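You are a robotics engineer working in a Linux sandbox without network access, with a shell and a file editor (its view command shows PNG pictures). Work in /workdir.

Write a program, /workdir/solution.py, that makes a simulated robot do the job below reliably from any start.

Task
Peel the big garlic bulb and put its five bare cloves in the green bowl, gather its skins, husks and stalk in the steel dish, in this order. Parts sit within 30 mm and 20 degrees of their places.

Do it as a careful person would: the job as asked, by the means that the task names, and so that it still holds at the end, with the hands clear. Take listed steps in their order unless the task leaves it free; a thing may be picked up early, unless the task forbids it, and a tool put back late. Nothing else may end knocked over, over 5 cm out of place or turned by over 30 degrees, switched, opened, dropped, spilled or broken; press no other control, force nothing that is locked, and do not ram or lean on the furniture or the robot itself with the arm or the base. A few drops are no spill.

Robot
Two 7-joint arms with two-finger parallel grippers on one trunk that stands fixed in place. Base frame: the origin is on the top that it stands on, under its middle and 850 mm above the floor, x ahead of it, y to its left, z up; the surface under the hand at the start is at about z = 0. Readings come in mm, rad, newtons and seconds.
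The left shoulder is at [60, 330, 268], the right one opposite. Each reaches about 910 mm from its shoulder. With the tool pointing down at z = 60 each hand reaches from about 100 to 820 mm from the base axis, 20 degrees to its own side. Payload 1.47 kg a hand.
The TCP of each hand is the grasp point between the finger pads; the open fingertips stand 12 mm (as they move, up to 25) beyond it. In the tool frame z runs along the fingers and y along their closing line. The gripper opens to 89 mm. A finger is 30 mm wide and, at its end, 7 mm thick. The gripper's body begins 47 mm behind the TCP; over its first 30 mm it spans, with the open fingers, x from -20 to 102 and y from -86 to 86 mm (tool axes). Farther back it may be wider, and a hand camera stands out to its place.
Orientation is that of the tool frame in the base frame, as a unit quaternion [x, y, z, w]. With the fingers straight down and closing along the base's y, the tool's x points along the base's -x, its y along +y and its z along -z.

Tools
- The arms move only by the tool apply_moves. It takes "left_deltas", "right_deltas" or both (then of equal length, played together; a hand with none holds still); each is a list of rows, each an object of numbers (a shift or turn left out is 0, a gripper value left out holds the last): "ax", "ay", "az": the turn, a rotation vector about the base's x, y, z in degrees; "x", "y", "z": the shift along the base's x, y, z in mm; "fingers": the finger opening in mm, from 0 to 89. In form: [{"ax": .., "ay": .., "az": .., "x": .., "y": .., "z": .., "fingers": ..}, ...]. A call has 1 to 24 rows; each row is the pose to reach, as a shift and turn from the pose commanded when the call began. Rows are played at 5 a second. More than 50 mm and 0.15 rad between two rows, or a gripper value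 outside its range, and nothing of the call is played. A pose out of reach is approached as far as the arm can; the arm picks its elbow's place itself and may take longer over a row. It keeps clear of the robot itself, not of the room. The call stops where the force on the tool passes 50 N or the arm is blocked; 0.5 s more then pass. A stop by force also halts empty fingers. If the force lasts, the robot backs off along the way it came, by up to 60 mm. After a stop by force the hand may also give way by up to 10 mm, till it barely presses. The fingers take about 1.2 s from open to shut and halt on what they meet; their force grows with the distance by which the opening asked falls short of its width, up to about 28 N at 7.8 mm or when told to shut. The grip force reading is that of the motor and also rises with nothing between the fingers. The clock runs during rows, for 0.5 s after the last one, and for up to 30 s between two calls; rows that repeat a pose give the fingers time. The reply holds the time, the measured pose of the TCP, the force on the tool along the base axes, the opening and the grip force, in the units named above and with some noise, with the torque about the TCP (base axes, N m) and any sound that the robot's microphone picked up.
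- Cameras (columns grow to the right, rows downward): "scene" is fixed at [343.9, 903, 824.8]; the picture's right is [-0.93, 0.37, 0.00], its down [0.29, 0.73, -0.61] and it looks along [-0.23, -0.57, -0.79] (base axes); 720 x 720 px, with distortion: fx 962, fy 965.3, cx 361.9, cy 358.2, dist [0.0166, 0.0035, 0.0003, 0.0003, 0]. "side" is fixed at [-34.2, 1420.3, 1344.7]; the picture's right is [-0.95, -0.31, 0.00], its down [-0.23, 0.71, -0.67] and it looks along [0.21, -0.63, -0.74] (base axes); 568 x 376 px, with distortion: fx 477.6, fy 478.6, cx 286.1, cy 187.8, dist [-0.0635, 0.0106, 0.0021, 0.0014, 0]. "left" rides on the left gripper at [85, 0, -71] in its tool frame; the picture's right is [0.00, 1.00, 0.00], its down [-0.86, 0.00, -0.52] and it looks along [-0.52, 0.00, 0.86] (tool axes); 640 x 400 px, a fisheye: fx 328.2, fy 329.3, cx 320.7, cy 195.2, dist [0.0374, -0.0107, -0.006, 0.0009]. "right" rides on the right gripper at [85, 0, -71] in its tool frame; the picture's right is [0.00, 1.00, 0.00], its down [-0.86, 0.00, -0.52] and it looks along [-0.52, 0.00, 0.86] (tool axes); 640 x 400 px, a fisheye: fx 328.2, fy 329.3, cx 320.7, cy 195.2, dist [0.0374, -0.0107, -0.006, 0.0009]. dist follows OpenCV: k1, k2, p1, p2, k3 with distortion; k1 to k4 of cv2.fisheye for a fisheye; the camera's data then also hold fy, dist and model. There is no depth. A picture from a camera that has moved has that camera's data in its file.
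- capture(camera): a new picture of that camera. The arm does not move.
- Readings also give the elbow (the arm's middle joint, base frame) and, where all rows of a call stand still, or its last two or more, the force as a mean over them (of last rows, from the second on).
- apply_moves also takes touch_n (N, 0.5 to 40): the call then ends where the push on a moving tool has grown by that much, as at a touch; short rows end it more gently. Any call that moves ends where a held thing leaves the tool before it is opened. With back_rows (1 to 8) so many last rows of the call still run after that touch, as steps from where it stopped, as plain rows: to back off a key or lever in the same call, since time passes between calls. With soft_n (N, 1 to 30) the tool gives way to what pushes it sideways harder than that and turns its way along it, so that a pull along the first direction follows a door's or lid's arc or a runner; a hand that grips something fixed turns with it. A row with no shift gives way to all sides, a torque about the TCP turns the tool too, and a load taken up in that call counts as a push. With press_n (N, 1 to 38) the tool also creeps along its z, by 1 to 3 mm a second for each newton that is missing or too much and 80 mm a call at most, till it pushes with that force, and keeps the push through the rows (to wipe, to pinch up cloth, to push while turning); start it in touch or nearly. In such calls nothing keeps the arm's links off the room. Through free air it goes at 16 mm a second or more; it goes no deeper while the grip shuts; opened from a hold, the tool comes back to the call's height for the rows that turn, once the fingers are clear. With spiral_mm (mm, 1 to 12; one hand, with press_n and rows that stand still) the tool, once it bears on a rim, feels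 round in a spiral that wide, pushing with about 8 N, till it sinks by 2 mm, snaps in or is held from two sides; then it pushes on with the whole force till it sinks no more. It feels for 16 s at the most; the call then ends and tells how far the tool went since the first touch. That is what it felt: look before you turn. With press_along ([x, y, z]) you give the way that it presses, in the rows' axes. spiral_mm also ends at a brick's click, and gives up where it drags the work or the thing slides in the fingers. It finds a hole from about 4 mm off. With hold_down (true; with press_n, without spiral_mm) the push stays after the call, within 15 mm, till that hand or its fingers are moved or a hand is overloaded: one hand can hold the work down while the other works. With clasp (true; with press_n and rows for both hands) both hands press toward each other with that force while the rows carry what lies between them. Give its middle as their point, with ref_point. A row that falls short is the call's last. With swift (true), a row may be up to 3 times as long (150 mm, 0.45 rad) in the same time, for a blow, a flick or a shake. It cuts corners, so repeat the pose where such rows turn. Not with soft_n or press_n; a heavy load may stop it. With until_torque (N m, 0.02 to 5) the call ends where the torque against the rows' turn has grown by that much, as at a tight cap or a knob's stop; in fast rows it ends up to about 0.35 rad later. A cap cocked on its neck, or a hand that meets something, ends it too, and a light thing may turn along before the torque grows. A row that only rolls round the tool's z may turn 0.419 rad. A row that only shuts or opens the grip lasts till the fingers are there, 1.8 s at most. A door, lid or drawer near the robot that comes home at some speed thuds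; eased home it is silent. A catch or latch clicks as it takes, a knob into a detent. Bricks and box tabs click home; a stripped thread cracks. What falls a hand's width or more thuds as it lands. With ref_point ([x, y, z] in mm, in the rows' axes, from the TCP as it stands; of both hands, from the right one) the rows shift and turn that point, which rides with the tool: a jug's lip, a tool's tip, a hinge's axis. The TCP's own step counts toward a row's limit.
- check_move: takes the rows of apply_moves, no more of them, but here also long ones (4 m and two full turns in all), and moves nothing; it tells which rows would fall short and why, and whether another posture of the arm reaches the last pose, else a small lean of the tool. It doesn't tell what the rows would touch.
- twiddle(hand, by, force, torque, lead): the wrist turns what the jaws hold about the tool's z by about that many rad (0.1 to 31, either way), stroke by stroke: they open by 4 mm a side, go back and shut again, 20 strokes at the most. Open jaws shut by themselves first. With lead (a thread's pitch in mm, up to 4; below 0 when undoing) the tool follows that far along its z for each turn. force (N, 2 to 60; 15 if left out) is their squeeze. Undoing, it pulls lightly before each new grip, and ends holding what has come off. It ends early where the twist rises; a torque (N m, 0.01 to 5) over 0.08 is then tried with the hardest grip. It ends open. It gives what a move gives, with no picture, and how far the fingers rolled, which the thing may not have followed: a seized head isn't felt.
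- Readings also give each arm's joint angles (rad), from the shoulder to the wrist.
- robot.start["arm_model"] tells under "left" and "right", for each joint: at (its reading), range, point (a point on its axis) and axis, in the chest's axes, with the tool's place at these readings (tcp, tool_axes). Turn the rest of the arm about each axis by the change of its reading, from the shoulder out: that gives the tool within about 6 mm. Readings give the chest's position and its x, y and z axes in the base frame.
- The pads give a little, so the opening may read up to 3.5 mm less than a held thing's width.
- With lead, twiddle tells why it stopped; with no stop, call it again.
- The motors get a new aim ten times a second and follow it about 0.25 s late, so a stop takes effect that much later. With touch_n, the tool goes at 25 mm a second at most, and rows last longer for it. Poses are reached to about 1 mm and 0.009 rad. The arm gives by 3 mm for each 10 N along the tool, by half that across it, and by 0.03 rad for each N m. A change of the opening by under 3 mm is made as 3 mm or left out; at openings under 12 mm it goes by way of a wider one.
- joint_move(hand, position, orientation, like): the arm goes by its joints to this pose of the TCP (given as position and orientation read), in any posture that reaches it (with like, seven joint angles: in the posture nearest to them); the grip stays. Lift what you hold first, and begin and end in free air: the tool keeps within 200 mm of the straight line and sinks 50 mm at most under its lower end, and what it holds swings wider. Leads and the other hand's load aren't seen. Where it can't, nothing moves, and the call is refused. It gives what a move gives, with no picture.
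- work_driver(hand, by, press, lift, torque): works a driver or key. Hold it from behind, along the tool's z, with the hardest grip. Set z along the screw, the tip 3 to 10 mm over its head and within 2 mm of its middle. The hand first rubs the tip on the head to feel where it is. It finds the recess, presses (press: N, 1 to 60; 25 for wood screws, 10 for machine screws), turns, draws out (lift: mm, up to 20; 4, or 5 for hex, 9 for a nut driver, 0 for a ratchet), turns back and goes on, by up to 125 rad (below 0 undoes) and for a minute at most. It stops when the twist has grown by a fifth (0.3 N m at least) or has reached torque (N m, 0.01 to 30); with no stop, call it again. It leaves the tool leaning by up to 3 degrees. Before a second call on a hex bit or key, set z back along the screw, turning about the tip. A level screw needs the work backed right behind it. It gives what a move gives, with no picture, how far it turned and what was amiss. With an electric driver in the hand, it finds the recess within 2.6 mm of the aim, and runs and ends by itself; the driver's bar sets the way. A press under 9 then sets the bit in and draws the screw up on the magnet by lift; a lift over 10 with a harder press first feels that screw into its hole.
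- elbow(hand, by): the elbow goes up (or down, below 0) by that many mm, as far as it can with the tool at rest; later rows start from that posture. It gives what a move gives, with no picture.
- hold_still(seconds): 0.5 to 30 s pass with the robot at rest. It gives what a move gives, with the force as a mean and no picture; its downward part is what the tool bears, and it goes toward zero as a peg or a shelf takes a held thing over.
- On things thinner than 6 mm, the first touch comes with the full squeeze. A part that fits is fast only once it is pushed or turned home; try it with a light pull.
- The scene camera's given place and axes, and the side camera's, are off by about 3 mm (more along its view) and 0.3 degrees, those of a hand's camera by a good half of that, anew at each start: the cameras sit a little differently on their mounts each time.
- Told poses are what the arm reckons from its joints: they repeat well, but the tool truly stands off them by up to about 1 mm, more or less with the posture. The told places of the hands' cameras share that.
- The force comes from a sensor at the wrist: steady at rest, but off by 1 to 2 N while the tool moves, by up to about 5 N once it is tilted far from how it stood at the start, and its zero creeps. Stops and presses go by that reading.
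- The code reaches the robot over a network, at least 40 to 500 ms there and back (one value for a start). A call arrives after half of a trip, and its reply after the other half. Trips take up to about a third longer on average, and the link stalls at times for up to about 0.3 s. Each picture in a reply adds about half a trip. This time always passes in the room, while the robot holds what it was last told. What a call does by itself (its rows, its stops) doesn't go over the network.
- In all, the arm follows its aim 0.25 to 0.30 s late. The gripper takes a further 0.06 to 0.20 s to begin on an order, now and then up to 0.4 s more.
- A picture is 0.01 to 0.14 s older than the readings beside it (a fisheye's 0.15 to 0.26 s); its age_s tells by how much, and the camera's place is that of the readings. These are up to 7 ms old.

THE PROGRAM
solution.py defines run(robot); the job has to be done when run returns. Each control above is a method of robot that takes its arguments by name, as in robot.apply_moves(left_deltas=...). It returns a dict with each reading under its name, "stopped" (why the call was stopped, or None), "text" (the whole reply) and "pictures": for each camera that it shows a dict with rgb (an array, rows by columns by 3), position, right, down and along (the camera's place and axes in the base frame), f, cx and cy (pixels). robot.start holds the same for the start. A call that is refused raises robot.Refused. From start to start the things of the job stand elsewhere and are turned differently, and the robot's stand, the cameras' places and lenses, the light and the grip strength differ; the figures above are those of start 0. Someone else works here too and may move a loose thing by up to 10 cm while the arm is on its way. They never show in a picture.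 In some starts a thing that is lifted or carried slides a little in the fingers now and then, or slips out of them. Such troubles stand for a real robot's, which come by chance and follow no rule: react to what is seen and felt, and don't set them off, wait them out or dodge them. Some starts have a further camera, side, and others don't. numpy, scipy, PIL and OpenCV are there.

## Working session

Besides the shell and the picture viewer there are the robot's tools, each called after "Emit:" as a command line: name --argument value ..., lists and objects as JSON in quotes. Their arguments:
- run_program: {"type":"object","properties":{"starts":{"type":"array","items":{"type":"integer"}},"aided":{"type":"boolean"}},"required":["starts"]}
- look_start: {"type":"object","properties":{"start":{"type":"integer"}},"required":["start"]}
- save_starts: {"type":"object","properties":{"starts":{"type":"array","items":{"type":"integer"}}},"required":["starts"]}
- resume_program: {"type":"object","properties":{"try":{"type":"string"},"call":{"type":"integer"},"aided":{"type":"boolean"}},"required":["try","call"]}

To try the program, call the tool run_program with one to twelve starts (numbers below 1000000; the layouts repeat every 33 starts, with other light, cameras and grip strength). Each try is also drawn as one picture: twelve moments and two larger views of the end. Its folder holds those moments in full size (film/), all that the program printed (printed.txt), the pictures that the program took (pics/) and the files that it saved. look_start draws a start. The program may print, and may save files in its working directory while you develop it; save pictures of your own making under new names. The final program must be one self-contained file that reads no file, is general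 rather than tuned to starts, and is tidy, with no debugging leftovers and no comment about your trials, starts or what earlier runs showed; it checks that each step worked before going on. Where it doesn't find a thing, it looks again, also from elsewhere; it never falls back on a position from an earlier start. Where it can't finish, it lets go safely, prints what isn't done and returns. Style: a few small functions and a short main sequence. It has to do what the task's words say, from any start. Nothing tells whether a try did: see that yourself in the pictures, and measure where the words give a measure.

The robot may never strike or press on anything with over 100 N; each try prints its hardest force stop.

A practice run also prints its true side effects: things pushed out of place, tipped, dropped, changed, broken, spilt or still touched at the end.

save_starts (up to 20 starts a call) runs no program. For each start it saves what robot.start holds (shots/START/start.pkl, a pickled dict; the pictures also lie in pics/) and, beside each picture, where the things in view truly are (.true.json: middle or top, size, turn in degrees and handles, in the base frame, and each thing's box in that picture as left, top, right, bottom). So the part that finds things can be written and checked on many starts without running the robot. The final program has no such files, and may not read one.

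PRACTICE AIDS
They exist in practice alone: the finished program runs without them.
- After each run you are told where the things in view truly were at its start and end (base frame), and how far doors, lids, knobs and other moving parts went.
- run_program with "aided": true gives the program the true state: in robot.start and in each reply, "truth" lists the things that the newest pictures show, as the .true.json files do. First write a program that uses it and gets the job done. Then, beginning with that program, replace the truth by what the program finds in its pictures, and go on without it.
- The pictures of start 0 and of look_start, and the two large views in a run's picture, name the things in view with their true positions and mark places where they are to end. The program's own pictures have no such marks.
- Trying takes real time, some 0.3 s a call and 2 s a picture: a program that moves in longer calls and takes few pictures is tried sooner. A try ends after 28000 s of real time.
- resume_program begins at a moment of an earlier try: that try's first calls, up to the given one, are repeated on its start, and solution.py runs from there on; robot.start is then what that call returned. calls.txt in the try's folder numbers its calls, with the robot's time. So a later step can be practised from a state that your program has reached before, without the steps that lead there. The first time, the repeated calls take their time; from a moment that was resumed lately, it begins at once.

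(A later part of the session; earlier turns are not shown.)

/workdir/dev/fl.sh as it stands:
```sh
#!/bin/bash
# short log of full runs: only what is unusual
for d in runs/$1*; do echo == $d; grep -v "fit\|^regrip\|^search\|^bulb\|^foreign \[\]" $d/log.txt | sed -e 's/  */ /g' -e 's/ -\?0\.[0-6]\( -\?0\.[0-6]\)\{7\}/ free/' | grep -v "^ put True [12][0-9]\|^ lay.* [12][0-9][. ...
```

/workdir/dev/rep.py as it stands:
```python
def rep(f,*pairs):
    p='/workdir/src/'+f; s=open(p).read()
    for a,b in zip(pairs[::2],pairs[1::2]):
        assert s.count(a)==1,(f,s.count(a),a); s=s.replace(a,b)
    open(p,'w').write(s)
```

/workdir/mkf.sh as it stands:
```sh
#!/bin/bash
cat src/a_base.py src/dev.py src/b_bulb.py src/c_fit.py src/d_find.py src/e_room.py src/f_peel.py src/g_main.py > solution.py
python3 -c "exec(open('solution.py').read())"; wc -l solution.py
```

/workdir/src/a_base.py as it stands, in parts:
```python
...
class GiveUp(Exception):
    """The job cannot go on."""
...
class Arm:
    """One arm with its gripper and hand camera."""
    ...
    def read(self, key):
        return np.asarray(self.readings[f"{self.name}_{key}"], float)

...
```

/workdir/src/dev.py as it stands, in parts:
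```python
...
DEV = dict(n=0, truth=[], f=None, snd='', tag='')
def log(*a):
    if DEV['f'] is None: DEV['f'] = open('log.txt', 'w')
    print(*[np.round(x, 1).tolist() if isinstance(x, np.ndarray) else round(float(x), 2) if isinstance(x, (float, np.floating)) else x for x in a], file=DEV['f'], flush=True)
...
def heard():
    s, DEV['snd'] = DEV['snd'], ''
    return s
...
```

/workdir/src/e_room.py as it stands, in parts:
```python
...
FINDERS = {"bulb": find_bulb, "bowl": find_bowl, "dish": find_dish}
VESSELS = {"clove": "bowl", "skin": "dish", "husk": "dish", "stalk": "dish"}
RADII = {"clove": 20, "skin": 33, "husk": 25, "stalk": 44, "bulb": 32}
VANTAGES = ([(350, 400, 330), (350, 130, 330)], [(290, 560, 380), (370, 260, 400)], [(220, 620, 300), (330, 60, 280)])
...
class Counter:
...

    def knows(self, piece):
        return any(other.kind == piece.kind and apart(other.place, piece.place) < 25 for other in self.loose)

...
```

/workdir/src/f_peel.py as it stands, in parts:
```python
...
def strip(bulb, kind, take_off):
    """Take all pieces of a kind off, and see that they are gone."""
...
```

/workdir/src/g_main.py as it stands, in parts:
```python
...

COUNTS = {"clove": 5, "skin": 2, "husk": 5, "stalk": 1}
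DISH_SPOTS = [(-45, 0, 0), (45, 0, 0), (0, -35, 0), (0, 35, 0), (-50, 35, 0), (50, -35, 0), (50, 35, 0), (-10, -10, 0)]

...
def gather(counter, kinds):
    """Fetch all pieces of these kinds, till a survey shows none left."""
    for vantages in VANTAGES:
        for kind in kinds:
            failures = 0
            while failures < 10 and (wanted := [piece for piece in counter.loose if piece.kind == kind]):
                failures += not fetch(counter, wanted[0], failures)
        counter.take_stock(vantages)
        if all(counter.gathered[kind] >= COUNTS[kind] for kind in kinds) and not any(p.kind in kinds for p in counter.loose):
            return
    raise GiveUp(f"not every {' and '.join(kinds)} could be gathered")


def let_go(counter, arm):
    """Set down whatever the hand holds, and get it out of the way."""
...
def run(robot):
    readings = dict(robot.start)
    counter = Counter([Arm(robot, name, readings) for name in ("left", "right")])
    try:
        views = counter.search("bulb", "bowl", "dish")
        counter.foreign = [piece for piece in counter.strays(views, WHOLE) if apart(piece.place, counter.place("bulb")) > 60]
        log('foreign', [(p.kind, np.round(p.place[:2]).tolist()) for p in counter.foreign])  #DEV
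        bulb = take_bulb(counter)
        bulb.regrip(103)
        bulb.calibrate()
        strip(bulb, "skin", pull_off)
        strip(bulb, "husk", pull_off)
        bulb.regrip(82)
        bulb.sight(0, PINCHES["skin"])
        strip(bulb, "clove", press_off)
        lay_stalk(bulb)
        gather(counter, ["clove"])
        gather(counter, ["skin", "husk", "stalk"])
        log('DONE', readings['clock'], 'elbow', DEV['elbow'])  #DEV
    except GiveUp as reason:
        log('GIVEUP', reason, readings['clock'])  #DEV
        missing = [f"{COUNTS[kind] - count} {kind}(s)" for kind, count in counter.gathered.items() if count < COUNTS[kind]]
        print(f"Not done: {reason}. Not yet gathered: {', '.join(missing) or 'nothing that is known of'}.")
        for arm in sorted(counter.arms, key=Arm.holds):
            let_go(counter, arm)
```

```bash
cd /workdir; cat > /tmp/e.py <<'EOF'
exec(open('/workdir/dev/rep.py').read())
rep('g_main.py',
'''    """Fetch all pieces of these kinds, till a survey shows none left."""
    for vantages in VANTAGES:
''','''    """Fetch all pieces of these kinds, till a survey shows none left. Missing ones are sought from other vantages."""
    for vantages in VANTAGES:
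''',
'''        if all(counter.gathered[kind] >= COUNTS[kind] for kind in kinds) and not any(p.kind in kinds for p in counter.loose):
            return
    raise GiveUp(f"not every {' and '.join(kinds)} could be gathered")
''','''        lying = [piece.kind for piece in counter.loose if piece.kind in kinds]
        if not lying and not any(counter.missing(kind) for kind in kinds):
            return
    if lying:
        raise GiveUp(f"a {lying[0]} can't be picked up")
''',
'''        gather(counter, ["skin", "husk", "stalk"])
        log('DONE', readings['clock'], 'elbow', DEV['elbow'])  #DEV
''','''        gather(counter, ["clove", "skin", "husk", "stalk"])
        log('DONE', readings['clock'], 'elbow', DEV['elbow'])  #DEV
''',
'''        missing = [f"{COUNTS[kind] - count} {kind}(s)" for kind, count in counter.gathered.items() if count < COUNTS[kind]]
        print(f"Not done: {reason}. Not yet gathered: {', '.join(missing) or 'nothing that is known of'}.")
        for arm in sorted(counter.arms, key=Arm.holds):
            let_go(counter, arm)
''','''        print(f"Not done: {reason}.")
        for arm in sorted(counter.arms, key=Arm.holds):
            let_go(counter, arm)
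    for kind in filter(counter.missing, COUNTS):
        print(f"Not known to be in the {VESSELS[kind]}: {counter.missing(kind)} {kind}(s).")
''',
'''COUNTS = {"clove": 5, "skin": 2, "husk": 5, "stalk": 1}
''','')
rep('e_room.py',
'''VESSELS = {''','''COUNTS = {"clove": 5, "skin": 2, "husk": 5, "stalk": 1}
VESSELS = {''',
'''    def knows(self, piece):
''','''    def missing(self, kind):
        return max(COUNTS[kind] - self.gathered[kind], 0)

    def knows(self, piece):
''')
EOF
python3 /tmp/e.py; ./mkf.sh
cat > mkfinal.sh <<'EOF'
#!/bin/bash
python3 - <<'PY'
import re
parts=[]
for n in "a_base b_bulb c_fit d_find e_room f_peel g_main".split():
    lines=[]
    for l in open(f'/workdir/src/{n}.py').read().split('\n'):
        if l.rstrip().endswith('#DEV'): continue
        lines.append(l.replace('#FINAL ',''))
    parts.append('\n'.join(lines).strip('\n'))
open('/workdir/out/final.py','w').write('\n\n\n'.join(parts)+'\n')
PY
python3 -c "exec(open('/workdir/out/final.py').read())"; wc -l /workdir/out/final.py
grep -n "DEV\|log(\|heard()\|dev_\|truth" /workdir/out/final.py
python3 -m pyflakes /workdir/out/final.py 2>&1 | head
EOF
chmod +x mkfinal.sh; ./mkfinal.sh; awk 'length>120' out/final.py | wc -l; awk '{ if (length>m) m=length } END {print m}' out/final.py; cat out/tab.txt | head -40
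```

```text
1263 solution.py
1158 /workdir/out/final.py
90:        self.logs = np.log(cv2.GaussianBlur(np.float32(picture["rgb"]), (0, 0), 0.8) + 12)
95:        self.slopes = [cv2.Sobel(np.log(np.exp(self.logs) + 13), -1, dx, 1 - dx) / 8 for dx in (1, 0)]
python3.13: No module named pyflakes
14
139
0 G ([183.0, 266.0], -82.0) B ([256.0, 72.0], -173.0) D ([185.0, 521.0], -138.0) L [451. 485. 273.] R [455.  84. 282.] [344. 903. 825.] 4 [] [0.0, 1.0, 0.0, 0.0] [0.0, 1.0, -0.001, 0.0]
1 G ([202.0, -166.0], -101.0) B ([272.0, -340.0], -83.0) D ([206.0, 88.0], -23.0) L [462. -11. 335.] R [ 371. -523.  317.] [ 342. -918.  651.] 4 [] [0.0, 1.0, 0.0, 0.0] [0.0, 1.0, 0.0, 0.001]
2 G ([144.0, -60.0], 57.0) B ([65.0, 171.0], -107.0) D ([239.0, -269.0], 11.0) L [491.  -1. 350.] R [ 665. -330.  216.] [678. 601. 782.] 4 [] [0.0, 1.0, 0.0, 0.0] [0.0, 1.0, 0.0, 0.001]
3 G ([198.0, -204.0], -78.0) B ([384.0, -285.0], 54.0) D ([191.0, 60.0], -42.0) L [386. -65. 320.] R [ 436. -484.  364.] [ 415. -912. 1151.] 4 [] [0.0, 1.0, -0.001, 0.0] [0.0, 1.0, 0.0, 0.0]
4 G ([233.0, 13.0], 73.0) B ([265.0, 214.0], -145.0) D ([251.0, -204.0], 128.0) L [450. 199. 314.] R [ 374. -120.  361.] [ 609. -494.  760.] 4 [] [0.001, 1.0, 0.0, 0.0] [0.0, 1.0, 0.0, 0.0]
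5 G ([179.0, -113.0], -91.0) B ([394.0, -206.0], -1.0) D ([238.0, 82.0], -112.0) L [462. -29. 346.] R [ 396. -460.  371.] [ 325. -734.  811.] 4 [] [0.0, 1.0, 0.0, 0.0] [0.0, 1.0, 0.0, 0.0]
6 G ([189.0, -136.0], -83.0) B ([447.0, -222.0], 137.0) D ([199.0, 77.0], 130.0) L [463.  29. 308.] R [ 424. -441.  266.] [305. 558. 766.] 4 [] [0.001, 1.0, -0.001, 0.001] [-0.001, 1.0, 0.0, -0.001]
7 G ([157.0, -27.0], -76.0) B ([285.0, -271.0], 165.0) D ([250.0, 228.0], 49.0) L [382.  84. 289.] R [ 413. -209.  284.] [154. 747. 689.] 4 [] [0.0, 1.0, 0.0, -0.001] [0.0, 1.0, 0.0, 0.0]
8 G ([200.0, 184.0], -95.0) B ([209.0, -46.0], 132.0) D ([241.0, 502.0], -116.0) L [412. 450. 272.] R [386.  62. 346.] [271. 949. 727.] 4 [] [0.0, 1.0, 0.0, 0.0] [0.0, 1.0, -0.001, 0.0]
9 G ([229.0, -11.0], -78.0) B ([217.0, -211.0], -115.0) D ([254.0, 211.0], 60.0) L [372. 123. 316.] R [ 404. -226.  275.] [-208. -415.  784.] 4 [] [0.0, 1.0, 0.0, 0.0] [0.002, 1.0, 0.002, -0.001]
10 G ([218.0, -219.0], -121.0) B ([230.0, -452.0], 130.0) D ([217.0, 84.0], -79.0) L [386. -68. 306.] R [ 348. -538.  368.] [-785. -393.  931.] 4 [] [-0.001, 1.0, -0.001, 0.001] [0.0, 1.0, 0.002, 0.0]
11 G ([226.0, -128.0], -117.0) B ([252.0, -407.0], -21.0) D ([213.0, 92.0], -99.0) L [384. -76. 349.] R [ 365. -472.  360.] [303. 474. 812.] 4 [] [0.0, 1.0, 0.0, 0.0] [0.0, 1.0, 0.001, -0.001]
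12 G ([204.0, -103.0], -86.0) B ([253.0, -304.0], -46.0) D ([186.0, 115.0], -58.0) L [462.  25. 313.] R [ 437. -481.  301.] [515. 596. 636.] 4 [] [0.001, 1.0, 0.0, 0.001] [-0.001, 1.0, -0.001, 0.001]
13 G ([137.0, -7.0], -98.0) B ([247.0, -265.0], 140.0) D ([244.0, 222.0], -118.0) L [370. 128. 356.] R [ 357. -160.  369.] [-310. -378.  894.] 4 [] [0.0, 1.0, -0.001, 0.0] [0.0, 1.0, 0.0, -0.001]
14 G ([166.0, 224.0], -90.0) B ([166.0, 16.0], -131.0) D ([247.0, 441.0], -159.0) L [430. 475. 264.] R [461.  31. 311.] [-854.  193.  786.] 4 [] [0.0, 1.0, 0.001, 0.0] [0.0, 1.0, 0.001, 0.0]
15 G ([169.0, -16.0], -73.0) B ([274.0, -206.0], -96.0) D ([234.0, 200.0], -108.0) L [432. 166. 295.] R [ 399. -234.  336.] [ -64. -465.  835.] 4 [] [0.001, 1.0, 0.0, 0.0] [0.0, 1.0, 0.0, 0.0]
16 G ([173.0, 197.0], 57.0) B ([227.0, 394.0], 20.0) D ([191.0, -39.0], -96.0) L [414. 490. 262.] R [502.  13. 320.] [198. 826. 761.] 4 [] [-0.001, 1.0, 0.0, 0.001] [0.0, 1.0, 0.0, 0.001]
17 G ([231.0, 306.0], -91.0) B ([110.0, 150.0], 3.0) D ([236.0, 513.0], -27.0) L [186. 710. 280.] R [463.   1. 345.] [ 341. -235.  902.] 4 [] [0.0, 1.0, 0.0, 0.0] [0.001, 1.0, 0.001, 0.001]
18 G ([171.0, -32.0], -79.0) B ([431.0, -194.0], -60.0) D ([262.0, 194.0], -30.0) L [423. 188. 313.] R [ 362. -150.  315.] [242. 748. 726.] 4 [] [0.0, 1.0, 0.0, 0.0] [0.0, 1.0, 0.0, 0.0]
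19 G ([222.0, 313.0], -96.0) B ([341.0, 126.0], -14.0) D ([118.0, 529.0], -118.0) L [186. 710. 304.] R [388.  47. 361.] [ 576. 1276.  857.] 4 [] [0.001, 1.0, -0.001, -0.001] [0.0, 1.0, 0.0, 0.0]
20 G ([207.0, -98.0], -101.0) B ([345.0, -323.0], 84.0) D ([201.0, 113.0], -137.0) L [463.   9. 302.] R [ 459. -415.  323.] [451. 647. 622.] 4 [] [0.001, 1.0, 0.0, 0.0] [0.0, 1.0, 0.001, -0.001]
21 G ([265.0, 31.0], 103.0) B ([268.0, 209.0], -93.0) D ([260.0, -183.0], 97.0) L [462. 193. 298.] R [ 372. -121.  336.] [ 677. -529.  595.] 4 [] [-0.001, 1.0, 0.0, 0.0] [0.0, 1.0, 0.0, 0.0]
22 G ([226.0, 191.0], -119.0) B ([191.0, -39.0], -167.0) D ([272.0, 490.0], -128.0) L [406. 501. 336.] R [384.  76. 350.] [-768.  322.  996.] 4 [] [0.0, 1.0, 0.0, 0.0] [0.0, 1.0, 0.0, -0.001]
23 G ([233.0, 271.0], -66.0) B ([345.0, 100.0], 95.0) D ([112.0, 534.0], -54.0) L [366. 499. 371.] R [463.  19. 271.] [537. 951. 727.] 4 [] [0.0, 1.0, 0.0, 0.0] [0.0, 1.0, 0.0, 0.0]
24 G ([230.0, 105.0], 88.0) B ([296.0, 290.0], -18.0) D ([228.0, -170.0], 156.0) L [421. 317. 270.] R [463.   3. 344.] [ 875. -346.  600.] 4 [] [0.0, 1.0, -0.001, 0.0] [0.0, 1.0, 0.0, 0.0]
25 G ([235.0, -333.0], 56.0) B ([196.0, -142.0], 159.0) D ([243.0, -562.0], 157.0) L [388. -55. 340.] R [  69. -730.  294.] [ 321. -869.  897.] 4 [] [0.0, 1.0, 0.0, 0.0] [-0.001, 1.0, 0.001, 0.0]
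26 G ([221.0, 191.0], -108.0) B ([207.0, -108.0], -146.0) D ([253.0, 428.0], -132.0) L [415. 488. 270.] R [391.  29. 300.] [ 445. -540.  755.] 4 [] [0.0, 1.0, -0.001, -0.001] [0.0, 1.0, 0.0, 0.0]
27 G ([181.0, -89.0], -118.0) B ([248.0, -284.0], 73.0) D ([250.0, 140.0], 118.0) L [462.  29. 322.] R [ 355. -298.  327.] [581. 466. 714.] 4 [] [0.0, 1.0, 0.0, 0.001] [0.002, 1.0, 0.001, 0.001]
28 G ([215.0, -109.0], -93.0) B ([418.0, -215.0], 68.0) D ([188.0, 121.0], -82.0) L [389.  42. 301.] R [ 354. -298.  335.] [-246. -482.  760.] 4 [] [0.0, 1.0, 0.0, 0.0] [0.004, 1.0, 0.002, 0.001]
29 G ([200.0, -116.0], -100.0) B ([266.0, -314.0], -107.0) D ([168.0, 89.0], -86.0) L [454. -92. 266.] R [ 437. -468.  295.] [ 288. -771.  807.] 4 [] [0.0, 1.0, 0.0, 0.0] [0.0, 1.0, 0.0, 0.0]
30 G ([209.0, -94.0], 84.0) B ([194.0, 133.0], 101.0) D ([302.0, -310.0], -111.0) L [462. -18. 262.] R [ 461. -459.  287.] [469. 585. 674.] 4 [] [0.0, 1.0, 0.0, 0.0] [-0.001, 1.0, 0.0, 0.0]
31 G ([228.0, 268.0], -121.0) B ([223.0, 0.0], -45.0) D ([141.0, 585.0], 46.0) L [378. 517. 299.] R [385.  71. 313.] [ 97. 940. 865.] 4 [] [0.0, 1.0, 0.0, 0.0] [0.001, 1.0, 0.001, 0.0]
32 G ([242.0, -121.0], 92.0) B ([193.0, 137.0], 87.0) D ([268.0, -313.0], 102.0) L [463. -11. 325.] R [ 469. -441.  310.] [684. 825. 880.] 4 [] [0.0, 1.0, 0.0, 0.0] [-0.002, 1.0, 0.0, 0.0]
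33 G ([182.0, 266.0], -82.0) B ([256.0, 72.0], -173.0) D ([185.0, 521.0], -138.0) L [420. 516. 292.] R [511.  16. 268.] [ 274. 1057.  649.] 4 [] [0.0, 1.0, 0.0, 0.0] [-0.001, 1.0, -0.001, 0.001]
34 G ([202.0, -166.0], -101.0) B ([272.0, -340.0], -83.0) D ([206.0, 88.0], -23.0) L [387. -61. 295.] R [ 408. -437.  262.] [ 232. -736.  772.] 4 [] [0.0, 1.0, 0.0, 0.0] [0.0, 1.0, 0.0, 0.0]
35 G ([144.0, -60.0], 57.0) B ([65.0, 171.0], -107.0) D ([239.0, -269.0], 11.0) L [462. -23. 317.] R [ 665. -330.  216.] [ 492. -590.  975.] 4 [] [0.0, 1.0, 0.0, 0.0] [0.001, 1.0, 0.0, 0.0]
66 G ([183.0, 266.0], -82.0) B ([256.0, 72.0], -173.0) D ([186.0, 521.0], -138.0) L [384. 514. 361.] R [385.  70. 327.] [122. 958. 745.] 4 [] [0.0, 1.0, 0.0, 0.001] [0.001, 1.0, 0.0, 0.0]
67 G ([202.0, -166.0], -101.0) B ([272.0, -340.0], -83.0) D ([206.0, 88.0], -23.0) L [318. -49. 368.] R [ 375. -519.  363.] [569. 481. 729.] 4 [] [-0.001, 1.0, 0.0, 0.0] [0.001, 1.0, 0.001, 0.001]
```

Emit:
run_program --starts '[995,1008,994,1013,992,1007]' --aided true

```text
start 995: the program ran to its end; ended at 1616 s after 970 calls; force stops 0; side effects: none; picture: runs/096_start995/film.png
truly, at the start (base frame, mm): bowl middle [394.0, -206.0, 34.0], turned -1.0 degrees; big garlic clove middle [185.0, -99.0, 26.0], turned -91.0 degrees; big garlic clove middle [165.0, -101.0, 26.0], turned -91.0 degrees; steel dish middle [238.0, 82.0, 30.0], turned -112.0 degrees; purple garlic husk middle [185.0, -129.0, 38.0], turned -91.0 degrees; purple garlic husk middle [195.0, -114.0, 38.0], turned -90.0 degrees; purple garlic husk middle [186.0, -98.0, 38.0], turned -91.0 degrees; purple garlic husk middle [164.0, -100.0, 38.0], turned -91.0 degrees; purple garlic husk middle [164.0, -126.0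, 38.0], turned -91.0 degrees; big garlic skin middle [178.0, -129.0, 32.0], turned -91.0 degrees; big garlic skin middle [179.0, -98.0, 32.0], turned -91.0 degrees; big garlic stalk middle [179.0, -113.0, 52.0], turned -91.0 degrees
truly, at the end (base frame, mm): bowl middle [394.0, -206.0, 34.0], turned -1.0 degrees; big garlic clove middle [406.0, -224.0, 10.0], turned -75.0 degrees; big garlic clove middle [376.0, -208.0, 10.0], turned 12.0 degrees; big garlic clove middle [389.0, -185.0, 15.0], turned 149.0 degrees; big garlic clove middle [410.0, -194.0, 13.0], turned 78.0 degrees; big garlic clove middle [391.0, -210.0, 21.0], turned 128.0 degrees; steel dish middle [238.0, 82.0, 30.0], turned -112.0 degrees; purple garlic husk middle [217.0, 124.0, 12.0], turned -155.0 degrees; purple garlic husk middle [204.0, 94.0, 13.0], turned 13.0 degrees; purple garlic husk middle [277.0, 70.0, 15.0], turned 0.0 degrees; purple garlic husk middle [281.0, 94.0, 14.0], turned 114.0 degrees; purple garlic husk middle [194.0, 44.0, 17.0], turned -135.0 degrees; big garlic skin middle [252.0, 50.0, 17.0], turned 24.0 degrees; big garlic skin middle [251.0, 115.0, 19.0], turned 64.0 degrees; big garlic stalk middle [249.0, 70.0, 12.0], turned 38.0 degrees; garlic bulb middle [290.0, 661.0, 27.0], turned -109.0 degrees

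start 1008: the program ran to its end; ended at 1346 s after 748 calls; force stops 0; side effects: none; picture: runs/096_start1008/film.png
truly, at the start (base frame, mm): bowl middle [431.0, -194.0, 34.0], turned -60.0 degrees; big garlic clove middle [175.0, -17.0, 26.0], turned -79.0 degrees; big garlic clove middle [155.0, -23.0, 26.0], turned -79.0 degrees; big garlic clove middle [160.0, -47.0, 26.0], turned -79.0 degrees; steel dish middle [262.0, 194.0, 30.0], turned -30.0 degrees; purple garlic husk middle [181.0, -47.0, 38.0], turned -79.0 degrees; purple garlic husk middle [187.0, -30.0, 38.0], turned -79.0 degrees; purple garlic husk middle [175.0, -16.0, 38.0], turned -79.0 degrees; purple garlic husk middle [154.0, -23.0, 38.0], turned -79.0 degrees; purple garlic husk middle [159.0, -48.0, 38.0], turned -79.0 degrees; big garlic skin middle [174.0, -48.0, 32.0], turned -79.0 degrees; big garlic skin middle [168.0, -17.0, 32.0], turned -79.0 degrees; big garlic stalk middle [171.0, -33.0, 52.0], turned -79.0 degrees; little garlic board middle [171.0, -33.0, 4.0], turned -79.0 degrees
truly, at the end (base frame, mm): bowl middle [431.0, -194.0, 34.0], turned -60.0 degrees; big garlic clove middle [450.0, -186.0, 16.0], turned -155.0 degrees; big garlic clove middle [432.0, -188.0, 15.0], turned -65.0 degrees; big garlic clove middle [410.0, -183.0, 10.0], turned 62.0 degrees; big garlic clove middle [421.0, -209.0, 14.0], turned 146.0 degrees; big garlic clove middle [445.0, -213.0, 15.0], turned -156.0 degrees; steel dish middle [262.0, 194.0, 30.0], turned -30.0 degrees; purple garlic husk middle [295.0, 134.0, 15.0], turned -117.0 degrees; purple garlic husk middle [217.0, 150.0, 15.0], turned 24.0 degrees; purple garlic husk middle [280.0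, 224.0, 15.0], turned 92.0 degrees; purple garlic husk middle [186.0, 177.0, 16.0], turned -10.0 degrees; purple garlic husk middle [245.0, 243.0, 16.0], turned -85.0 degrees; big garlic skin middle [304.0, 180.0, 20.0], turned 80.0 degrees; big garlic skin middle [215.0, 199.0, 19.0], turned 58.0 degrees; big garlic stalk middle [267.0, 207.0, 19.0], turned 61.0 degrees; garlic bulb middle [276.0, 764.0, 27.0], turned -92.0 degrees

start 994: the program ran to its end; ended at 1352 s after 868 calls; force stops 2, the hardest at 50 N; side effects: none; picture: runs/096_start994/film.png
truly, at the start (base frame, mm): bowl middle [264.0, 214.0, 34.0], turned -145.0 degrees; steel dish middle [251.0, -204.0, 30.0], turned 128.0 degrees; purple garlic husk middle [231.0, 30.0, 38.0], turned 73.0 degrees; purple garlic husk middle [218.0, 17.0, 38.0], turned 73.0 degrees; purple garlic husk middle [222.0, 0.0, 38.0], turned 73.0 degrees; purple garlic husk middle [244.0, -4.0, 38.0], turned 73.0 degrees; purple garlic husk middle [251.0, 21.0, 38.0], turned 73.0 degrees; big garlic skin middle [238.0, 28.0, 32.0], turned 73.0 degrees; big garlic skin middle [229.0, -2.0, 32.0], turned 73.0 degrees; big garlic stalk middle [233.0, 13.0, 52.0], turned 73.0 degrees; little garlic board middle [233.0, 13.0, 4.0], turned 73.0 degrees
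truly, at the end (base frame, mm): bowl middle [264.0, 214.0, 34.0], turned -145.0 degrees; big garlic clove middle [285.0, 221.0, 15.0], turned -164.0 degrees; big garlic clove middle [251.0, 187.0, 12.0], turned 123.0 degrees; big garlic clove middle [241.0, 229.0, 15.0], turned 105.0 degrees; big garlic clove middle [270.0, 209.0, 14.0], turned 180.0 degrees; big garlic clove middle [262.0, 230.0, 20.0], turned -150.0 degrees; steel dish middle [251.0, -204.0, 30.0], turned 128.0 degrees; purple garlic husk middle [193.0, -203.0, 9.0], turned 121.0 degrees; purple garlic husk middle [218.0, -210.0, 13.0], turned -88.0 degrees; purple garlic husk middle [270.0, -188.0, 15.0], turned 154.0 degrees; purple garlic husk middle [244.0, -169.0, 16.0], turned -59.0 degrees; purple garlic husk middle [251.0, -273.0, 16.0], turned -113.0 degrees; big garlic skin middle [288.0, -254.0, 19.0], turned -49.0 degrees; big garlic skin middle [224.0, -134.0, 17.0], turned -118.0 degrees; big garlic stalk middle [280.0, -225.0, 11.0], turned 131.0 degrees; garlic bulb middle [111.0, -761.0, 27.0], turned 99.0 degrees
truly, parts that move: right pantry cupboard door turns from 0 (shut) to 90 (open) degrees: 0 at the start, 0 to 0 on the way, 0 at the end

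start 1013: the program ran to its end; ended at 1436 s after 906 calls; force stops 0; side effects: none; picture: runs/096_start1013/film.png
truly, at the start (base frame, mm): bowl middle [345.0, 100.0, 34.0], turned 95.0 degrees; steel dish middle [112.0, 534.0, 30.0], turned -54.0 degrees; purple garlic husk middle [246.0, 259.0, 38.0], turned -66.0 degrees; purple garlic husk middle [248.0, 278.0, 38.0], turned -66.0 degrees; purple garlic husk middle [233.0, 288.0, 38.0], turned -66.0 degrees; purple garlic husk middle [214.0, 277.0, 38.0], turned -66.0 degrees; purple garlic husk middle [225.0, 253.0, 38.0], turned -66.0 degrees; big garlic skin middle [239.0, 257.0, 32.0], turned -66.0 degrees; big garlic skin middle [226.0, 285.0, 32.0], turned -66.0 degrees; big garlic stalk middle [233.0, 271.0, 52.0], turned -66.0 degrees; little garlic board middle [233.0, 271.0, 4.0], turned -66.0 degrees
truly, at the end (base frame, mm): bowl middle [345.0, 100.0, 34.0], turned 95.0 degrees; big garlic clove middle [358.0, 105.0, 15.0], turned -152.0 degrees; big garlic clove middle [322.0, 97.0, 13.0], turned -76.0 degrees; big garlic clove middle [359.0, 81.0, 16.0], turned -77.0 degrees; big garlic clove middle [333.0, 108.0, 13.0], turned -45.0 degrees; big garlic clove middle [341.0, 91.0, 24.0], turned -152.0 degrees; steel dish middle [112.0, 534.0, 30.0], turned -54.0 degrees; purple garlic husk middle [129.0, 550.0, 15.0], turned -142.0 degrees; purple garlic husk middle [113.0, 555.0, 16.0], turned -48.0 degrees; purple garlic husk middle [88.0, 557.0, 15.0], turned 26.0 degrees; purple garlic husk middle [93.0, 493.0, 14.0], turned 7.0 degrees; purple garlic husk middle [87.0, 516.0, 17.0], turned -55.0 degrees; big garlic skin middle [128.0, 507.0, 19.0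], turned 151.0 degrees; big garlic skin middle [581.0, 377.0, 20.0], turned 124.0 degrees; big garlic stalk middle [60.0, 554.0, 20.0], turned -135.0 degrees; mortar middle [248.0, -612.0, 45.0], turned -90.0 degrees
Not known to be in the dish: 1 skin(s).

start 992: the program ran to its end; ended at 1595 s after 813 calls; force stops 0; side effects: none; picture: runs/096_start992/film.png
truly, at the start (base frame, mm): bowl middle [65.0, 171.0, 34.0], turned -107.0 degrees; steel dish middle [239.0, -269.0, 30.0], turned 11.0 degrees; purple garlic husk middle [146.0, -43.0, 38.0], turned 57.0 degrees; purple garlic husk middle [130.0, -51.0, 38.0], turned 57.0 degrees; purple garlic husk middle [129.0, -69.0, 38.0], turned 57.0 degrees; purple garlic husk middle [149.0, -79.0, 38.0], turned 57.0 degrees; purple garlic husk middle [163.0, -57.0, 38.0], turned 57.0 degrees; big garlic skin middle [152.0, -46.0, 32.0], turned 57.0 degrees; big garlic skin middle [135.0, -73.0, 32.0], turned 57.0 degrees; big garlic stalk middle [144.0, -60.0, 52.0], turned 57.0 degrees; little garlic board middle [144.0, -60.0, 4.0], turned 57.0 degrees
truly, at the end (base frame, mm): bowl middle [65.0, 171.0, 34.0], turned -107.0 degrees; big garlic clove middle [35.0, 171.0, 14.0], turned 106.0 degrees; big garlic clove middle [86.0, 183.0, 15.0], turned -114.0 degrees; big garlic clove middle [57.0, 148.0, 15.0], turned -81.0 degrees; big garlic clove middle [79.0, 163.0, 14.0], turned 148.0 degrees; big garlic clove middle [47.0, 193.0, 13.0], turned 74.0 degrees; steel dish middle [239.0, -269.0, 30.0], turned 11.0 degrees; purple garlic husk middle [185.0, -242.0, 15.0], turned -10.0 degrees; purple garlic husk middle [239.0, -229.0, 13.0], turned 109.0 degrees;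 purple garlic husk middle [247.0, -292.0, 13.0], turned -79.0 degrees; purple garlic husk middle [270.0, -246.0, 14.0], turned 92.0 degrees; purple garlic husk middle [282.0, -273.0, 16.0], turned 53.0 degrees; big garlic skin middle [198.0, -290.0, 19.0], turned -62.0 degrees; big garlic skin middle [257.0, -300.0, 24.0], turned 126.0 degrees; big garlic stalk middle [235.0, -275.0, 19.0], turned -58.0 degrees; ramekin middle [350.0, 810.0, 23.0], turned 90.0 degrees
truly, parts that move: left crockery cupboard door turns from 0 (shut) to 108 (open) degrees: 0 at the start, 0 to 0 on the way, 0 at the end

start 1007: the program ran to its end; ended at 1351 s after 875 calls; force stops 0; side effects: none; picture: runs/096_start1007/film.png
truly, at the start (base frame, mm): bowl middle [110.0, 150.0, 34.0], turned 3.0 degrees; steel dish middle [236.0, 513.0, 30.0], turned -27.0 degrees; purple garlic husk middle [238.0, 290.0, 38.0], turned -91.0 degrees; purple garlic husk middle [247.0, 305.0, 38.0], turned -90.0 degrees; purple garlic husk middle [238.0, 321.0, 38.0], turned -91.0 degrees; purple garlic husk middle [216.0, 319.0, 38.0], turned -91.0 degrees; purple garlic husk middle [216.0, 293.0, 38.0], turned -91.0 degrees; big garlic skin middle [231.0, 290.0, 32.0], turned -91.0 degrees; big garlic skin middle [231.0, 321.0, 32.0], turned -91.0 degrees; big garlic stalk middle [231.0, 306.0, 52.0], turned -91.0 degrees; garlic skin middle [260.0, 1025.0, 16.0], turned -103.0 degrees; garlic bulb middle [269.0, 1036.0, 27.0], turned -103.0 degrees; garlic skin middle [276.0, 1023.0, 16.0], turned -103.0 degrees
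truly, at the end (base frame, mm): bowl middle [110.0, 150.0, 34.0], turned 3.0 degrees; big garlic clove middle [122.0, 170.0, 11.0], turned -85.0 degrees; big garlic clove middle [96.0, 171.0, 15.0], turned -86.0 degrees; big garlic clove middle [123.0, 126.0, 15.0], turned -106.0 degrees; big garlic clove middle [99.0, 149.0, 9.0], turned -53.0 degrees; big garlic clove middle [100.0, 120.0, 20.0], turned 137.0 degrees; steel dish middle [236.0, 513.0, 30.0], turned -27.0 degrees; purple garlic husk middle [217.0, 498.0, 15.0], turned 163.0 degrees; purple garlic husk middle [245.0, 574.0, 13.0], turned -101.0 degrees; purple garlic husk middle [244.0, 543.0, 15.0], turned 137.0 degrees; purple garlic husk middle [237.0, 566.0, 7.0], turned 165.0 degrees; purple garlic husk middle [275.0, 453.0, 7.0], turned 126.0 degrees; big garlic skin middle [250.0, 497.0, 19.0], turned 134.0 degrees; big garlic skin middle [194.0, 524.0, 19.0], turned 82.0 degrees; big garlic stalk middle [171.0, 517.0, 21.0], turned -23.0 degrees; mortar middle [248.0, -612.0, 45.0], turned -90.0 degrees
Not known to be in the dish: 1 husk(s).
```

```bash
cd /workdir; dev/fl.sh 096 200
```

```text
== runs/096_start1007
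skin 0 | g18.8 v-0.4 0.1 -0 1.5 B o<pop> AGAIN
skin 180 | g18.8<pop> v0 0.1 0 0 0.4 1.9<snap> B o AGAIN
 STOP right 198.1 stopped (right hand): the held thing left the tool; the commanded pose is now the measured
 lay skin [350, -210] 18.45 False 64 203.4
husk 162 | g8.9<thud> v-0.1 0.9 B o CL o AGAIN
husk 234 | g8.9<pop> v0 0 0.1 0.1 0.1 1.2 B o CL <snap> o AGAIN
clove 90 at [340. 10.] gap 17 touch 3.4 <pop> 598.1
clove 162 at [380. 60.] gap 12 touch -0.1 <pop> 610.4
stalk -113 at [350. 210.] gap 20 touch 0.3
joint_move refused left [135.9, 72.9, 200] [-0.1, 0.4, -0.9] [135.9, 72.9, 200] it found no way there; nothing moved
pick clove left open 40 clear 4 z 26.5 gap 24.1
joint_move refused left [132.3, 66.5, 200] [-0.1, 0.4, -0.9] [132.3, 66.5, 200] it found no way there; nothing moved
joint_move refused left [135.2, 66.7, 200] [-0.1, 0.4, -0.9] [135.2, 66.7, 200] it found no way there; nothing moved
joint_move refused left [132.1, 64.4, 200] [-0.1, 0.4, -0.9] [132.1, 64.4, 200] it found no way there; nothing moved
joint_move refused left [135.2, 66.7, 200] [-0.1, 0.4, -0.9] [135.2, 66.7, 200] it found no way there; nothing moved
stock [('skin', [380, -290]), ('skin', [370, -163]), ('husk', [300, -130]), ('husk', [400, -90]), ('husk', [250, -80]), ('husk', [330, -60]), ('husk', [190, -40]), ('stalk', [350, 210]), ('skin', [441
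 look 96 skin [370, -163] 
pick skin left open 70 clear -2 z 26.3 gap 32.7
pick husk left open 52 clear 5 z 26.6 gap 29.7
 put False 15.91 [228.5, 489.7, 102.8] 1108.2
 look 124 husk [294, 575] 
stock [] {'clove': 5, 'skin': 2, 'husk': 4, 'stalk': 1}
stock [] {'clove': 5, 'skin': 2, 'husk': 4, 'stalk': 1}
stock [] {'clove': 5, 'skin': 2, 'husk': 4, 'stalk': 1}
DONE 1350.6 elbow (-83, [345, -326, 300], [-0, -0, -1])
== runs/096_start1008
clove 90 at [ 380. -380.] gap 12 touch -0.4 <pop><snap> 543.3
clove 162 at [ 400. -440.] gap 17 touch -0.5 3.3 5.1 7.5 -0.5pop, pop <pop, pop> 562.8
clove 306 at [330. -20.] gap 6 touch 1.5 <pop> 602.3
stalk -28 at [400. 140.] gap 9 touch 2.1
 put True 7.26 [431.8, -196.2, 70] 699.7
 look 59 clove [380, -380] 
 look 61 clove [400, -440] clove [-21, 18] [372, 20, 17] (clove 1); clove [-2, -19] [400, 21, 19] (clove 2)
pick clove right open 42 clear 6 z 26.2 gap 23.5
 put True 7.26 [432.1, -195.6, 69.9] 801.2
 look 71 clove [330, -20] 
 put True 8.25 [430, -194.2, 70.1] 863.7
stock [('skin', [400, 480]), ('skin', [370, 400]), ('husk', [400, 330]), ('husk', [400, 90]), ('husk', [360, 30]), ('husk', [290, 10]), ('husk', [400, -30]), ('stalk', [400, 140]), ('clove', [331, -17
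pick clove right open 38 clear 2 z 25.9 gap 24.8
stock [('skin', [400, 480]), ('skin', [370, 400]), ('husk', [400, 330]), ('husk', [400, 90]), ('husk', [360, 30]), ('husk', [290, 10]), ('husk', [400, -30]), ('stalk', [400, 140])] {'clove': 5, 'skin'
pick husk left open 64 clear 4 z 26.4 gap 29.7
pick stalk left open 46 clear 2 z 26.7 gap 10
stock [] {'clove': 5, 'skin': 2, 'husk': 5, 'stalk': 1}
DONE 1345.6 elbow (-83, [345, 319, 300], [-0, -0, -1])
== runs/096_start1013
 locate bulb [238, 272] 0.15 last [238, 274] true [233, 271]
skin 0 | g18.7 v-0.4 0.1 0.2 0.2 1.5 B o<pop> AGAIN <snap>
skin 0 | g18.7<pop> v0.5 -0.2 -0.3 -0.2 1.5<snap> B o AGAIN
stalk -143 at [ 360. -110.] gap 6 touch 0
stock [('skin', [380, -290]), ('skin', [350, -210]), ('husk', [400, -150]), ('husk', [320, -140]), ('husk', [270, -90]), ('husk', [400, -80]), ('husk', [330, -50]), ('stalk', [360, -110])] {'clove': 5
pick skin left open 69 clear 2 z 26.8 gap 32.4
pick skin left open 63 clear 1 z 27 gap 31.7
 STOP left 944.6 stopped (left hand): the held thing left the tool; the commanded pose is now the measured 
 put False 13.39 [89.5, 582.4, 102.6] 957.4
 look 91 skin [371, 271] 
 look 93 husk [400, -150] husk [-70, 117] [1120, 48, 26] ( husk 15); husk [11, -4] [1000, 47, 27] ( husk 12)
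 look 97 husk [320, -140] husk [-40, 62] [1076, 51, 26] ( husk 14); husk [13, 7] [1076, 50, 26] ( husk 14)
pick husk left open 53 clear 2 z 39.7 FAILED gap 52.8 <thud>
 look 103 husk [400, -80] husk [-71, 46] [1088, 47, 29] ( husk 14); husk [11, -3] [980, 49, 24] ( husk 10)
pick husk left open 65 clear 6 z 26.5 gap 29.3
 look 111 husk [333, -133] husk [0, 0] [1040, 49, 26] ( husk 14); stalk [24, 17] [852, 89, 10] (stalk 2)
pick husk left open 53 clear 2 z 39.4 FAILED gap 52.8 
 look 113 husk [333, -133] husk [0, 0] [1056, 50, 26] ( husk 13); stalk [24, 18] [836, 90, 10] (stalk 2)
pick husk left open 53 clear 2 z 39.5 FAILED gap 52.8 
 look 115 husk [333, -133] husk [0, 0] [1100, 50, 26] ( husk 13); stalk [24, 18] [828, 89, 9] (stalk 2)
pick husk left open 54 clear 2 z 38.9 FAILED gap 52.8 
 look 117 husk [332, -134] husk [0, 1] [1048, 50, 26] ( husk 13); stalk [24, 17] [844, 91, 9] (stalk 1)
pick husk left open 53 clear 2 z 39.6 FAILED gap 52.8 
 look 119 husk [333, -133] husk [0, 0] [1016, 49, 25] ( husk 14); stalk [24, 17] [840, 90, 9] (stalk 1)
pick husk left open 53 clear 2 z 38.6 FAILED gap 52.8 
 look 121 husk [333, -133] husk [0, -1] [1052, 49, 26] ( husk 13); stalk [24, 17] [860, 90, 10] (stalk 2)
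pick husk left open 53 clear 2 z 36.5 FAILED gap 52.8 
 look 123 husk [333, -133] husk [0, 0] [1032, 49, 26] ( husk 14); stalk [23, 16] [876, 88, 10] (stalk 3)
pick husk left open 54 clear 2 z 34 gap 30
stock [] {'clove': 5, 'skin': 1, 'husk': 5, 'stalk': 1}
stock [] {'clove': 5, 'skin': 1, 'husk': 5, 'stalk': 1}
stock [] {'clove': 5, 'skin': 1, 'husk': 5, 'stalk': 1}
DONE 1436.3 elbow (-82, [350, -400, 330], [0.1, 0, -1])
== runs/096_start992
clove 18 at [400. 10.] gap 16 touch -0.2 <pop> 607
clove 306 at [ 390. -160.] gap 5 touch -0.1 <pop> 686.8
inspect clove [(18, 0.98), (18, 0.98), (18, 0.92), (18, 0.93), (90, 0.99), (90, 0.64), (90, 0.01), (162, 0.57), (162, 0), (234, 0.83), (234, 0), (306, 0.89), (306, 0.03)] [18]
clove 18 at [ 400. -280.] gap 6 touch -3.2 0.1 2.7 5.6 8.3 10.4 797.6
stalk -162 at [ 400. -400.] gap 20 touch 0.7
pick clove left open 41 clear 8 z 26.4 gap 22.9
joint_move refused left [66.2, 87.5, 200] [-0, 0.4, -0.9] [66.2, 87.5, 200] it found no way there; nothing moved
 locate bowl [64, 166] 0.89 last [64, 172] true [65, 171]
 look 76 clove [400, -50] husk [-121, 125] [756, 29, 24] ( husk 18); clove [10, -15] [412, 21, 19] (clove 1)
joint_move refused left [66.1, 81.5, 200] [-0, 0.4, -0.9] [66.1, 81.5, 200] it found no way there; nothing moved
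 locate bowl [64, 166] 0.86 last [64, 166] true [65, 171]
 look 80 clove [370, -100] husk [-44, 129] [472, 30, 16] ( husk 22); clove [3, 2] [376, 21, 18] (clove 4)
joint_move refused left [66.1, 81.5, 200] [-0, 0.4, -0.9] [66.1, 81.5, 200] it found no way there; nothing moved
 locate bowl [64, 166] 0.85 last [64, 166] true [65, 171]
joint_move refused left [66.1, 81.5, 200] [-0, 0.4, -0.9] [66.1, 81.5, 200] it found no way there; nothing moved
 locate bowl [64, 166] 0.83 last [64, 166] true [65, 171]
joint_move refused left [66.1, 81.5, 200] [-0, 0.4, -0.9] [375, -277.9, 200] it found no way there; nothing moved
joint_move refused left [66.1, 81.5, 200] [-0, 0.4, -0.9] [66.1, 81.5, 200] it found no way there; nothing moved
 locate bowl [64, 166] 0.81 last [64, 166] true [65, 171]
stock [('skin', [380, 290]), ('skin', [350, 210]), ('husk', [400, 150]), ('husk', [320, 140]), ('husk', [270, 90]), ('husk', [400, 80]), ('husk', [330, 50]), ('stalk', [400, -400])] {'clove': 5, 'skin
pick husk right open 55 clear 7 z 26 gap 30
pick husk right open 57 clear 9 z 26.9 gap 29.2
stock [] {'clove': 5, 'skin': 2, 'husk': 5, 'stalk': 1}
DONE 1594.4 elbow (-84, [205, -272, 200], [-0.4, -0.2, -0.9])
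== runs/096_start994
husk 90 | g8.8 v-0.4 1.2 B o CL o AGAIN
husk 90 | g8.8<pop> v0 0.1 -0 -0.1 -0 -0.1 0.7 1.4 B o<pop, thud> CL <snap> o AGAIN
husk 18 | g0 v0 False
inspect clove [(18, 0.26), (90, 0.99), (90, 1), (90, 0.94), (90, 1), (162, 0.71), (162, 0.67), (162, 0), (234, 0), (306, 0)] [90]
clove 90 at [400. 470.] gap 14 touch -3.5 0.9 2.7 5.2 5.6 7.7 9.1 647.9
stalk 45 at [400. 250.] gap 16 touch 1.6
pick clove left open 41 clear 1 z 26.1 gap 23.6
stock [('skin', [400, -480]), ('skin', [370, -400]), ('husk', [400, -330]), ('husk', [400, -140]), ('husk', [350, -13]), ('husk', [400, -70]), ('husk', [400, 40]), ('stalk', [400, 250]), ('husk', [291
 look 114 husk [350, -13] 
 SHORT right 1188.8 7.17 [290.4, -8.9, 29.2] [1, 0.1, -0, 2.5, 0, 0.5, -1.8]
 STOP right 1189.9 stopped in row 4 (right hand): the held thing left the tool; the commanded pose is now the
pick husk right open 57 clear 3 z 29.2 FAILED gap 0 
 STOP right 1211.5 stopped in row 1 (right hand): the force on the tool passed its limit at 50 N (the reading
pick husk right open 57 clear 3 z 29.6 FAILED gap 0 
 STOP right 1233.2 stopped in row 1 (right hand): the force on the tool passed its limit at 50 N (the reading
pick husk right open 56 clear 2 z 29.9 FAILED gap 0 
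 SHORT right 1253.9 10.78 [304.9, 9.8, 29.7] [1, 0.2, -0.1, 2.4, 0, 0.5, -2.4]
 STOP right 1255.1 stopped in row 4 (right hand): the held thing left the tool; the commanded pose is now the
pick husk right open 57 clear 2 z 29.7 FAILED gap 0 
pick husk right open 61 clear 2 z 28.7 gap 28.4
pick stalk right open 71 clear 8 z 25.6 gap 10
stock [] {'clove': 5, 'skin': 2, 'husk': 5, 'stalk': 1}
DONE 1351.7 elbow (-83, [345, -324, 300], [-0, -0, -1])
== runs/096_start995
foreign [('skin', [287, 665])]
skin 0 | g18.9 v-0.4 0 1 B o AGAIN
husk 162 | g8.7<pop> v-0 -0.1 -0 1.3 B o CL <snap> o AGAIN
husk 90 | g8.7 v-0.5 1 B o CL o AGAIN
husk 90 | g8.7<pop> v0.7 0.1 0 0.9 B o CL <snap> o AGAIN
husk 90 | g8.7<pop> v-0 1 B o CL <snap> o AGAIN
husk 18 | g8.7 v-0.4 0 1.1 B o CL o<pop> AGAIN
husk 18 | g8.7 v0.1 0.1 1.3 B o CL <snap> o AGAIN
husk 18 | g8.7 v-0.3 1 B o CL o<pop> AGAIN
husk 18 | g8.7 v0 0.3 0.4 1.3 B o CL <snap> o AGAIN
husk 306 | g8.7 v-0.4 1.1 B o CL o AGAIN
husk 234 | g8.7<pop> v-0 0.2 0.1 1.2 B o CL <snap> o AGAIN
inspect husk [(162, 0), (90, 0), (18, 0.97), (306, 0), (234, 0)] [18]
clove 306 at [360. -40.] gap 9 touch -0 1.8 -1.1pop <pop> 981.5
stalk -40 at [360. 220.] gap 4 touch 0.2
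pick clove right open 43 clear 4 z 26.4 gap 24.9
pick clove right open 42 clear 3 z 26.1 gap 24.3
stock [('skin', [400, 480]), ('skin', [370, 400]), ('husk', [400, 330]), ('husk', [400, 260]), ('husk', [400, 190]), ('husk', [400, 70]), ('husk', [400, 0]), ('stalk', [360, 220])] {'clove': 5, 'skin'
pick husk left open 55 clear 2 z 26.8 gap 29.1
stock [] {'clove': 5, 'skin': 2, 'husk': 5, 'stalk': 1}
DONE 1615.8 elbow (-82, [350, -400, 330], [0.1, 0, -1])
```

```bash
cd /workdir; ls runs/096_start1013; awk '{print}' runs/096_start1013/calls.txt | sed -n '1,3p'; grep -n " 9[34][0-9]\.[0-9]" runs/096_start1013/calls.txt | cut -c1-220 | head -20; echo; grep -n " 19[2-9]\.[0-9]" runs/096_start1007/calls.txt | cut -c1-220| head; echo;  grep -n " 1\(09[0-9]\|10[0-9]\)\.[0-9]" runs/096_start1007/calls.txt | cut -c1-220| head -20
```

```text
calls.txt
film
film.png
log.txt
pics
printed.txt
solution.py
v
1 1.1 s apply_moves
2 5.5 s joint_move
3 6.4 s apply_moves
611:611 930.7 s joint_move
612:612 932.9 s apply_moves
613:613 935.1 s apply_moves
614:614 936.8 s apply_moves
615:615 938.2 s apply_moves
616:616 939.2 s apply_moves
617:617 940.6 s apply_moves
618:618 943.2 s joint_move
619:619 944.6 s joint_move
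620:620 947.4 s joint_move
621:621 947.5 s capture

128:128 192.3 s joint_move
129:129 194.1 s joint_move
130:130 194.9 s apply_moves
131:131 198.1 s joint_move
132:132 198.9 s apply_moves

721:721 1092.0 s joint_move
722:722 1093.6 s joint_move
723:723 1096.5 s joint_move
724:724 1096.6 s capture
725:725 1100.6 s joint_move
726:726 1100.7 s capture
727:727 1107.0 s joint_move
728:728 1108.2 s apply_moves
729:729 1109.4 s apply_moves
```

```bash
cd /workdir; grep -h "left the tool\|put False\|lay.*False" runs/0[89]*/log.txt -H | cut -c1-130 | sed 's/stopped.*//' | tail -40
```

```text
runs/082_start9/log.txt:  STOP left 1073.5 
runs/082_start9/log.txt:  STOP left 1154.1 
runs/082_start9/log.txt:  STOP left 1270.9 
runs/082_start9/log.txt:  STOP left 1289.6 
runs/082_start9/log.txt:  STOP left 1308.1 
runs/082_start9/log.txt:  STOP left 1327.2 
runs/082_start9/log.txt:  STOP left 1345.4 
runs/082_start9/log.txt:  STOP left 1364.0 
runs/082_start9/log.txt:  STOP left 1499.2 
runs/082_start9/log.txt:  STOP left 1560.5 
runs/082_start9/log.txt:  STOP left 1579.3 
runs/082_start9/log.txt:  STOP left 1702.8 
runs/082_start9/log.txt:  STOP left 1725.8 
runs/083_start19/log.txt:  STOP left 1433.6 
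runs/083_start2/log.txt:  STOP right 1066.8 
runs/083_start5/log.txt:  STOP left 379.8 
runs/088_start9/log.txt:  STOP left 411.7 
runs/089_start37/log.txt:  STOP right 1067.9 
runs/089_start37/log.txt:  STOP right 1318.6 
runs/089_start51/log.txt:  STOP left 190.9 
runs/089_start51/log.txt:   lay skin [370.0, 400.0] 20.0 False 64.0 194.3
runs/089_start51/log.txt:   lay husk [290.0, 10.0] 14.24 False 29.2 586.6
runs/089_start51/log.txt:  STOP left 1097.2 
runs/089_start51/log.txt:  STOP left 1169.4 
runs/089_start51/log.txt:  STOP left 1592.1 
runs/091_start51/log.txt:  STOP left 186.8 
runs/091_start51/log.txt:  STOP left 224.1 
runs/092_start51/log.txt:  STOP left 233.0 
runs/092_start51/log.txt:  STOP left 260.5 
runs/095_start25658/log.txt:  STOP left 1103.2 
runs/095_start25658/log.txt:   put False 20.0 [201.2, 540.4, 102.8] 1115.2
runs/095_start3316/log.txt:  STOP right 1173.9 
runs/095_start3316/log.txt:   put False 17.07 [193.9, 5.0, 104.6] 1188.1
runs/096_start1007/log.txt:  STOP right 198.1 
runs/096_start1007/log.txt:   lay skin [350.0, -210.0] 18.45 False 64.0 203.4
runs/096_start1007/log.txt:   put False 15.91 [228.5, 489.7, 102.8] 1108.2
runs/096_start1013/log.txt:  STOP left 944.6 
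runs/096_start1013/log.txt:   put False 13.39 [89.5, 582.4, 102.6] 957.4
runs/096_start994/log.txt:  STOP right 1189.9 
runs/096_start994/log.txt:  STOP right 1255.1 
```

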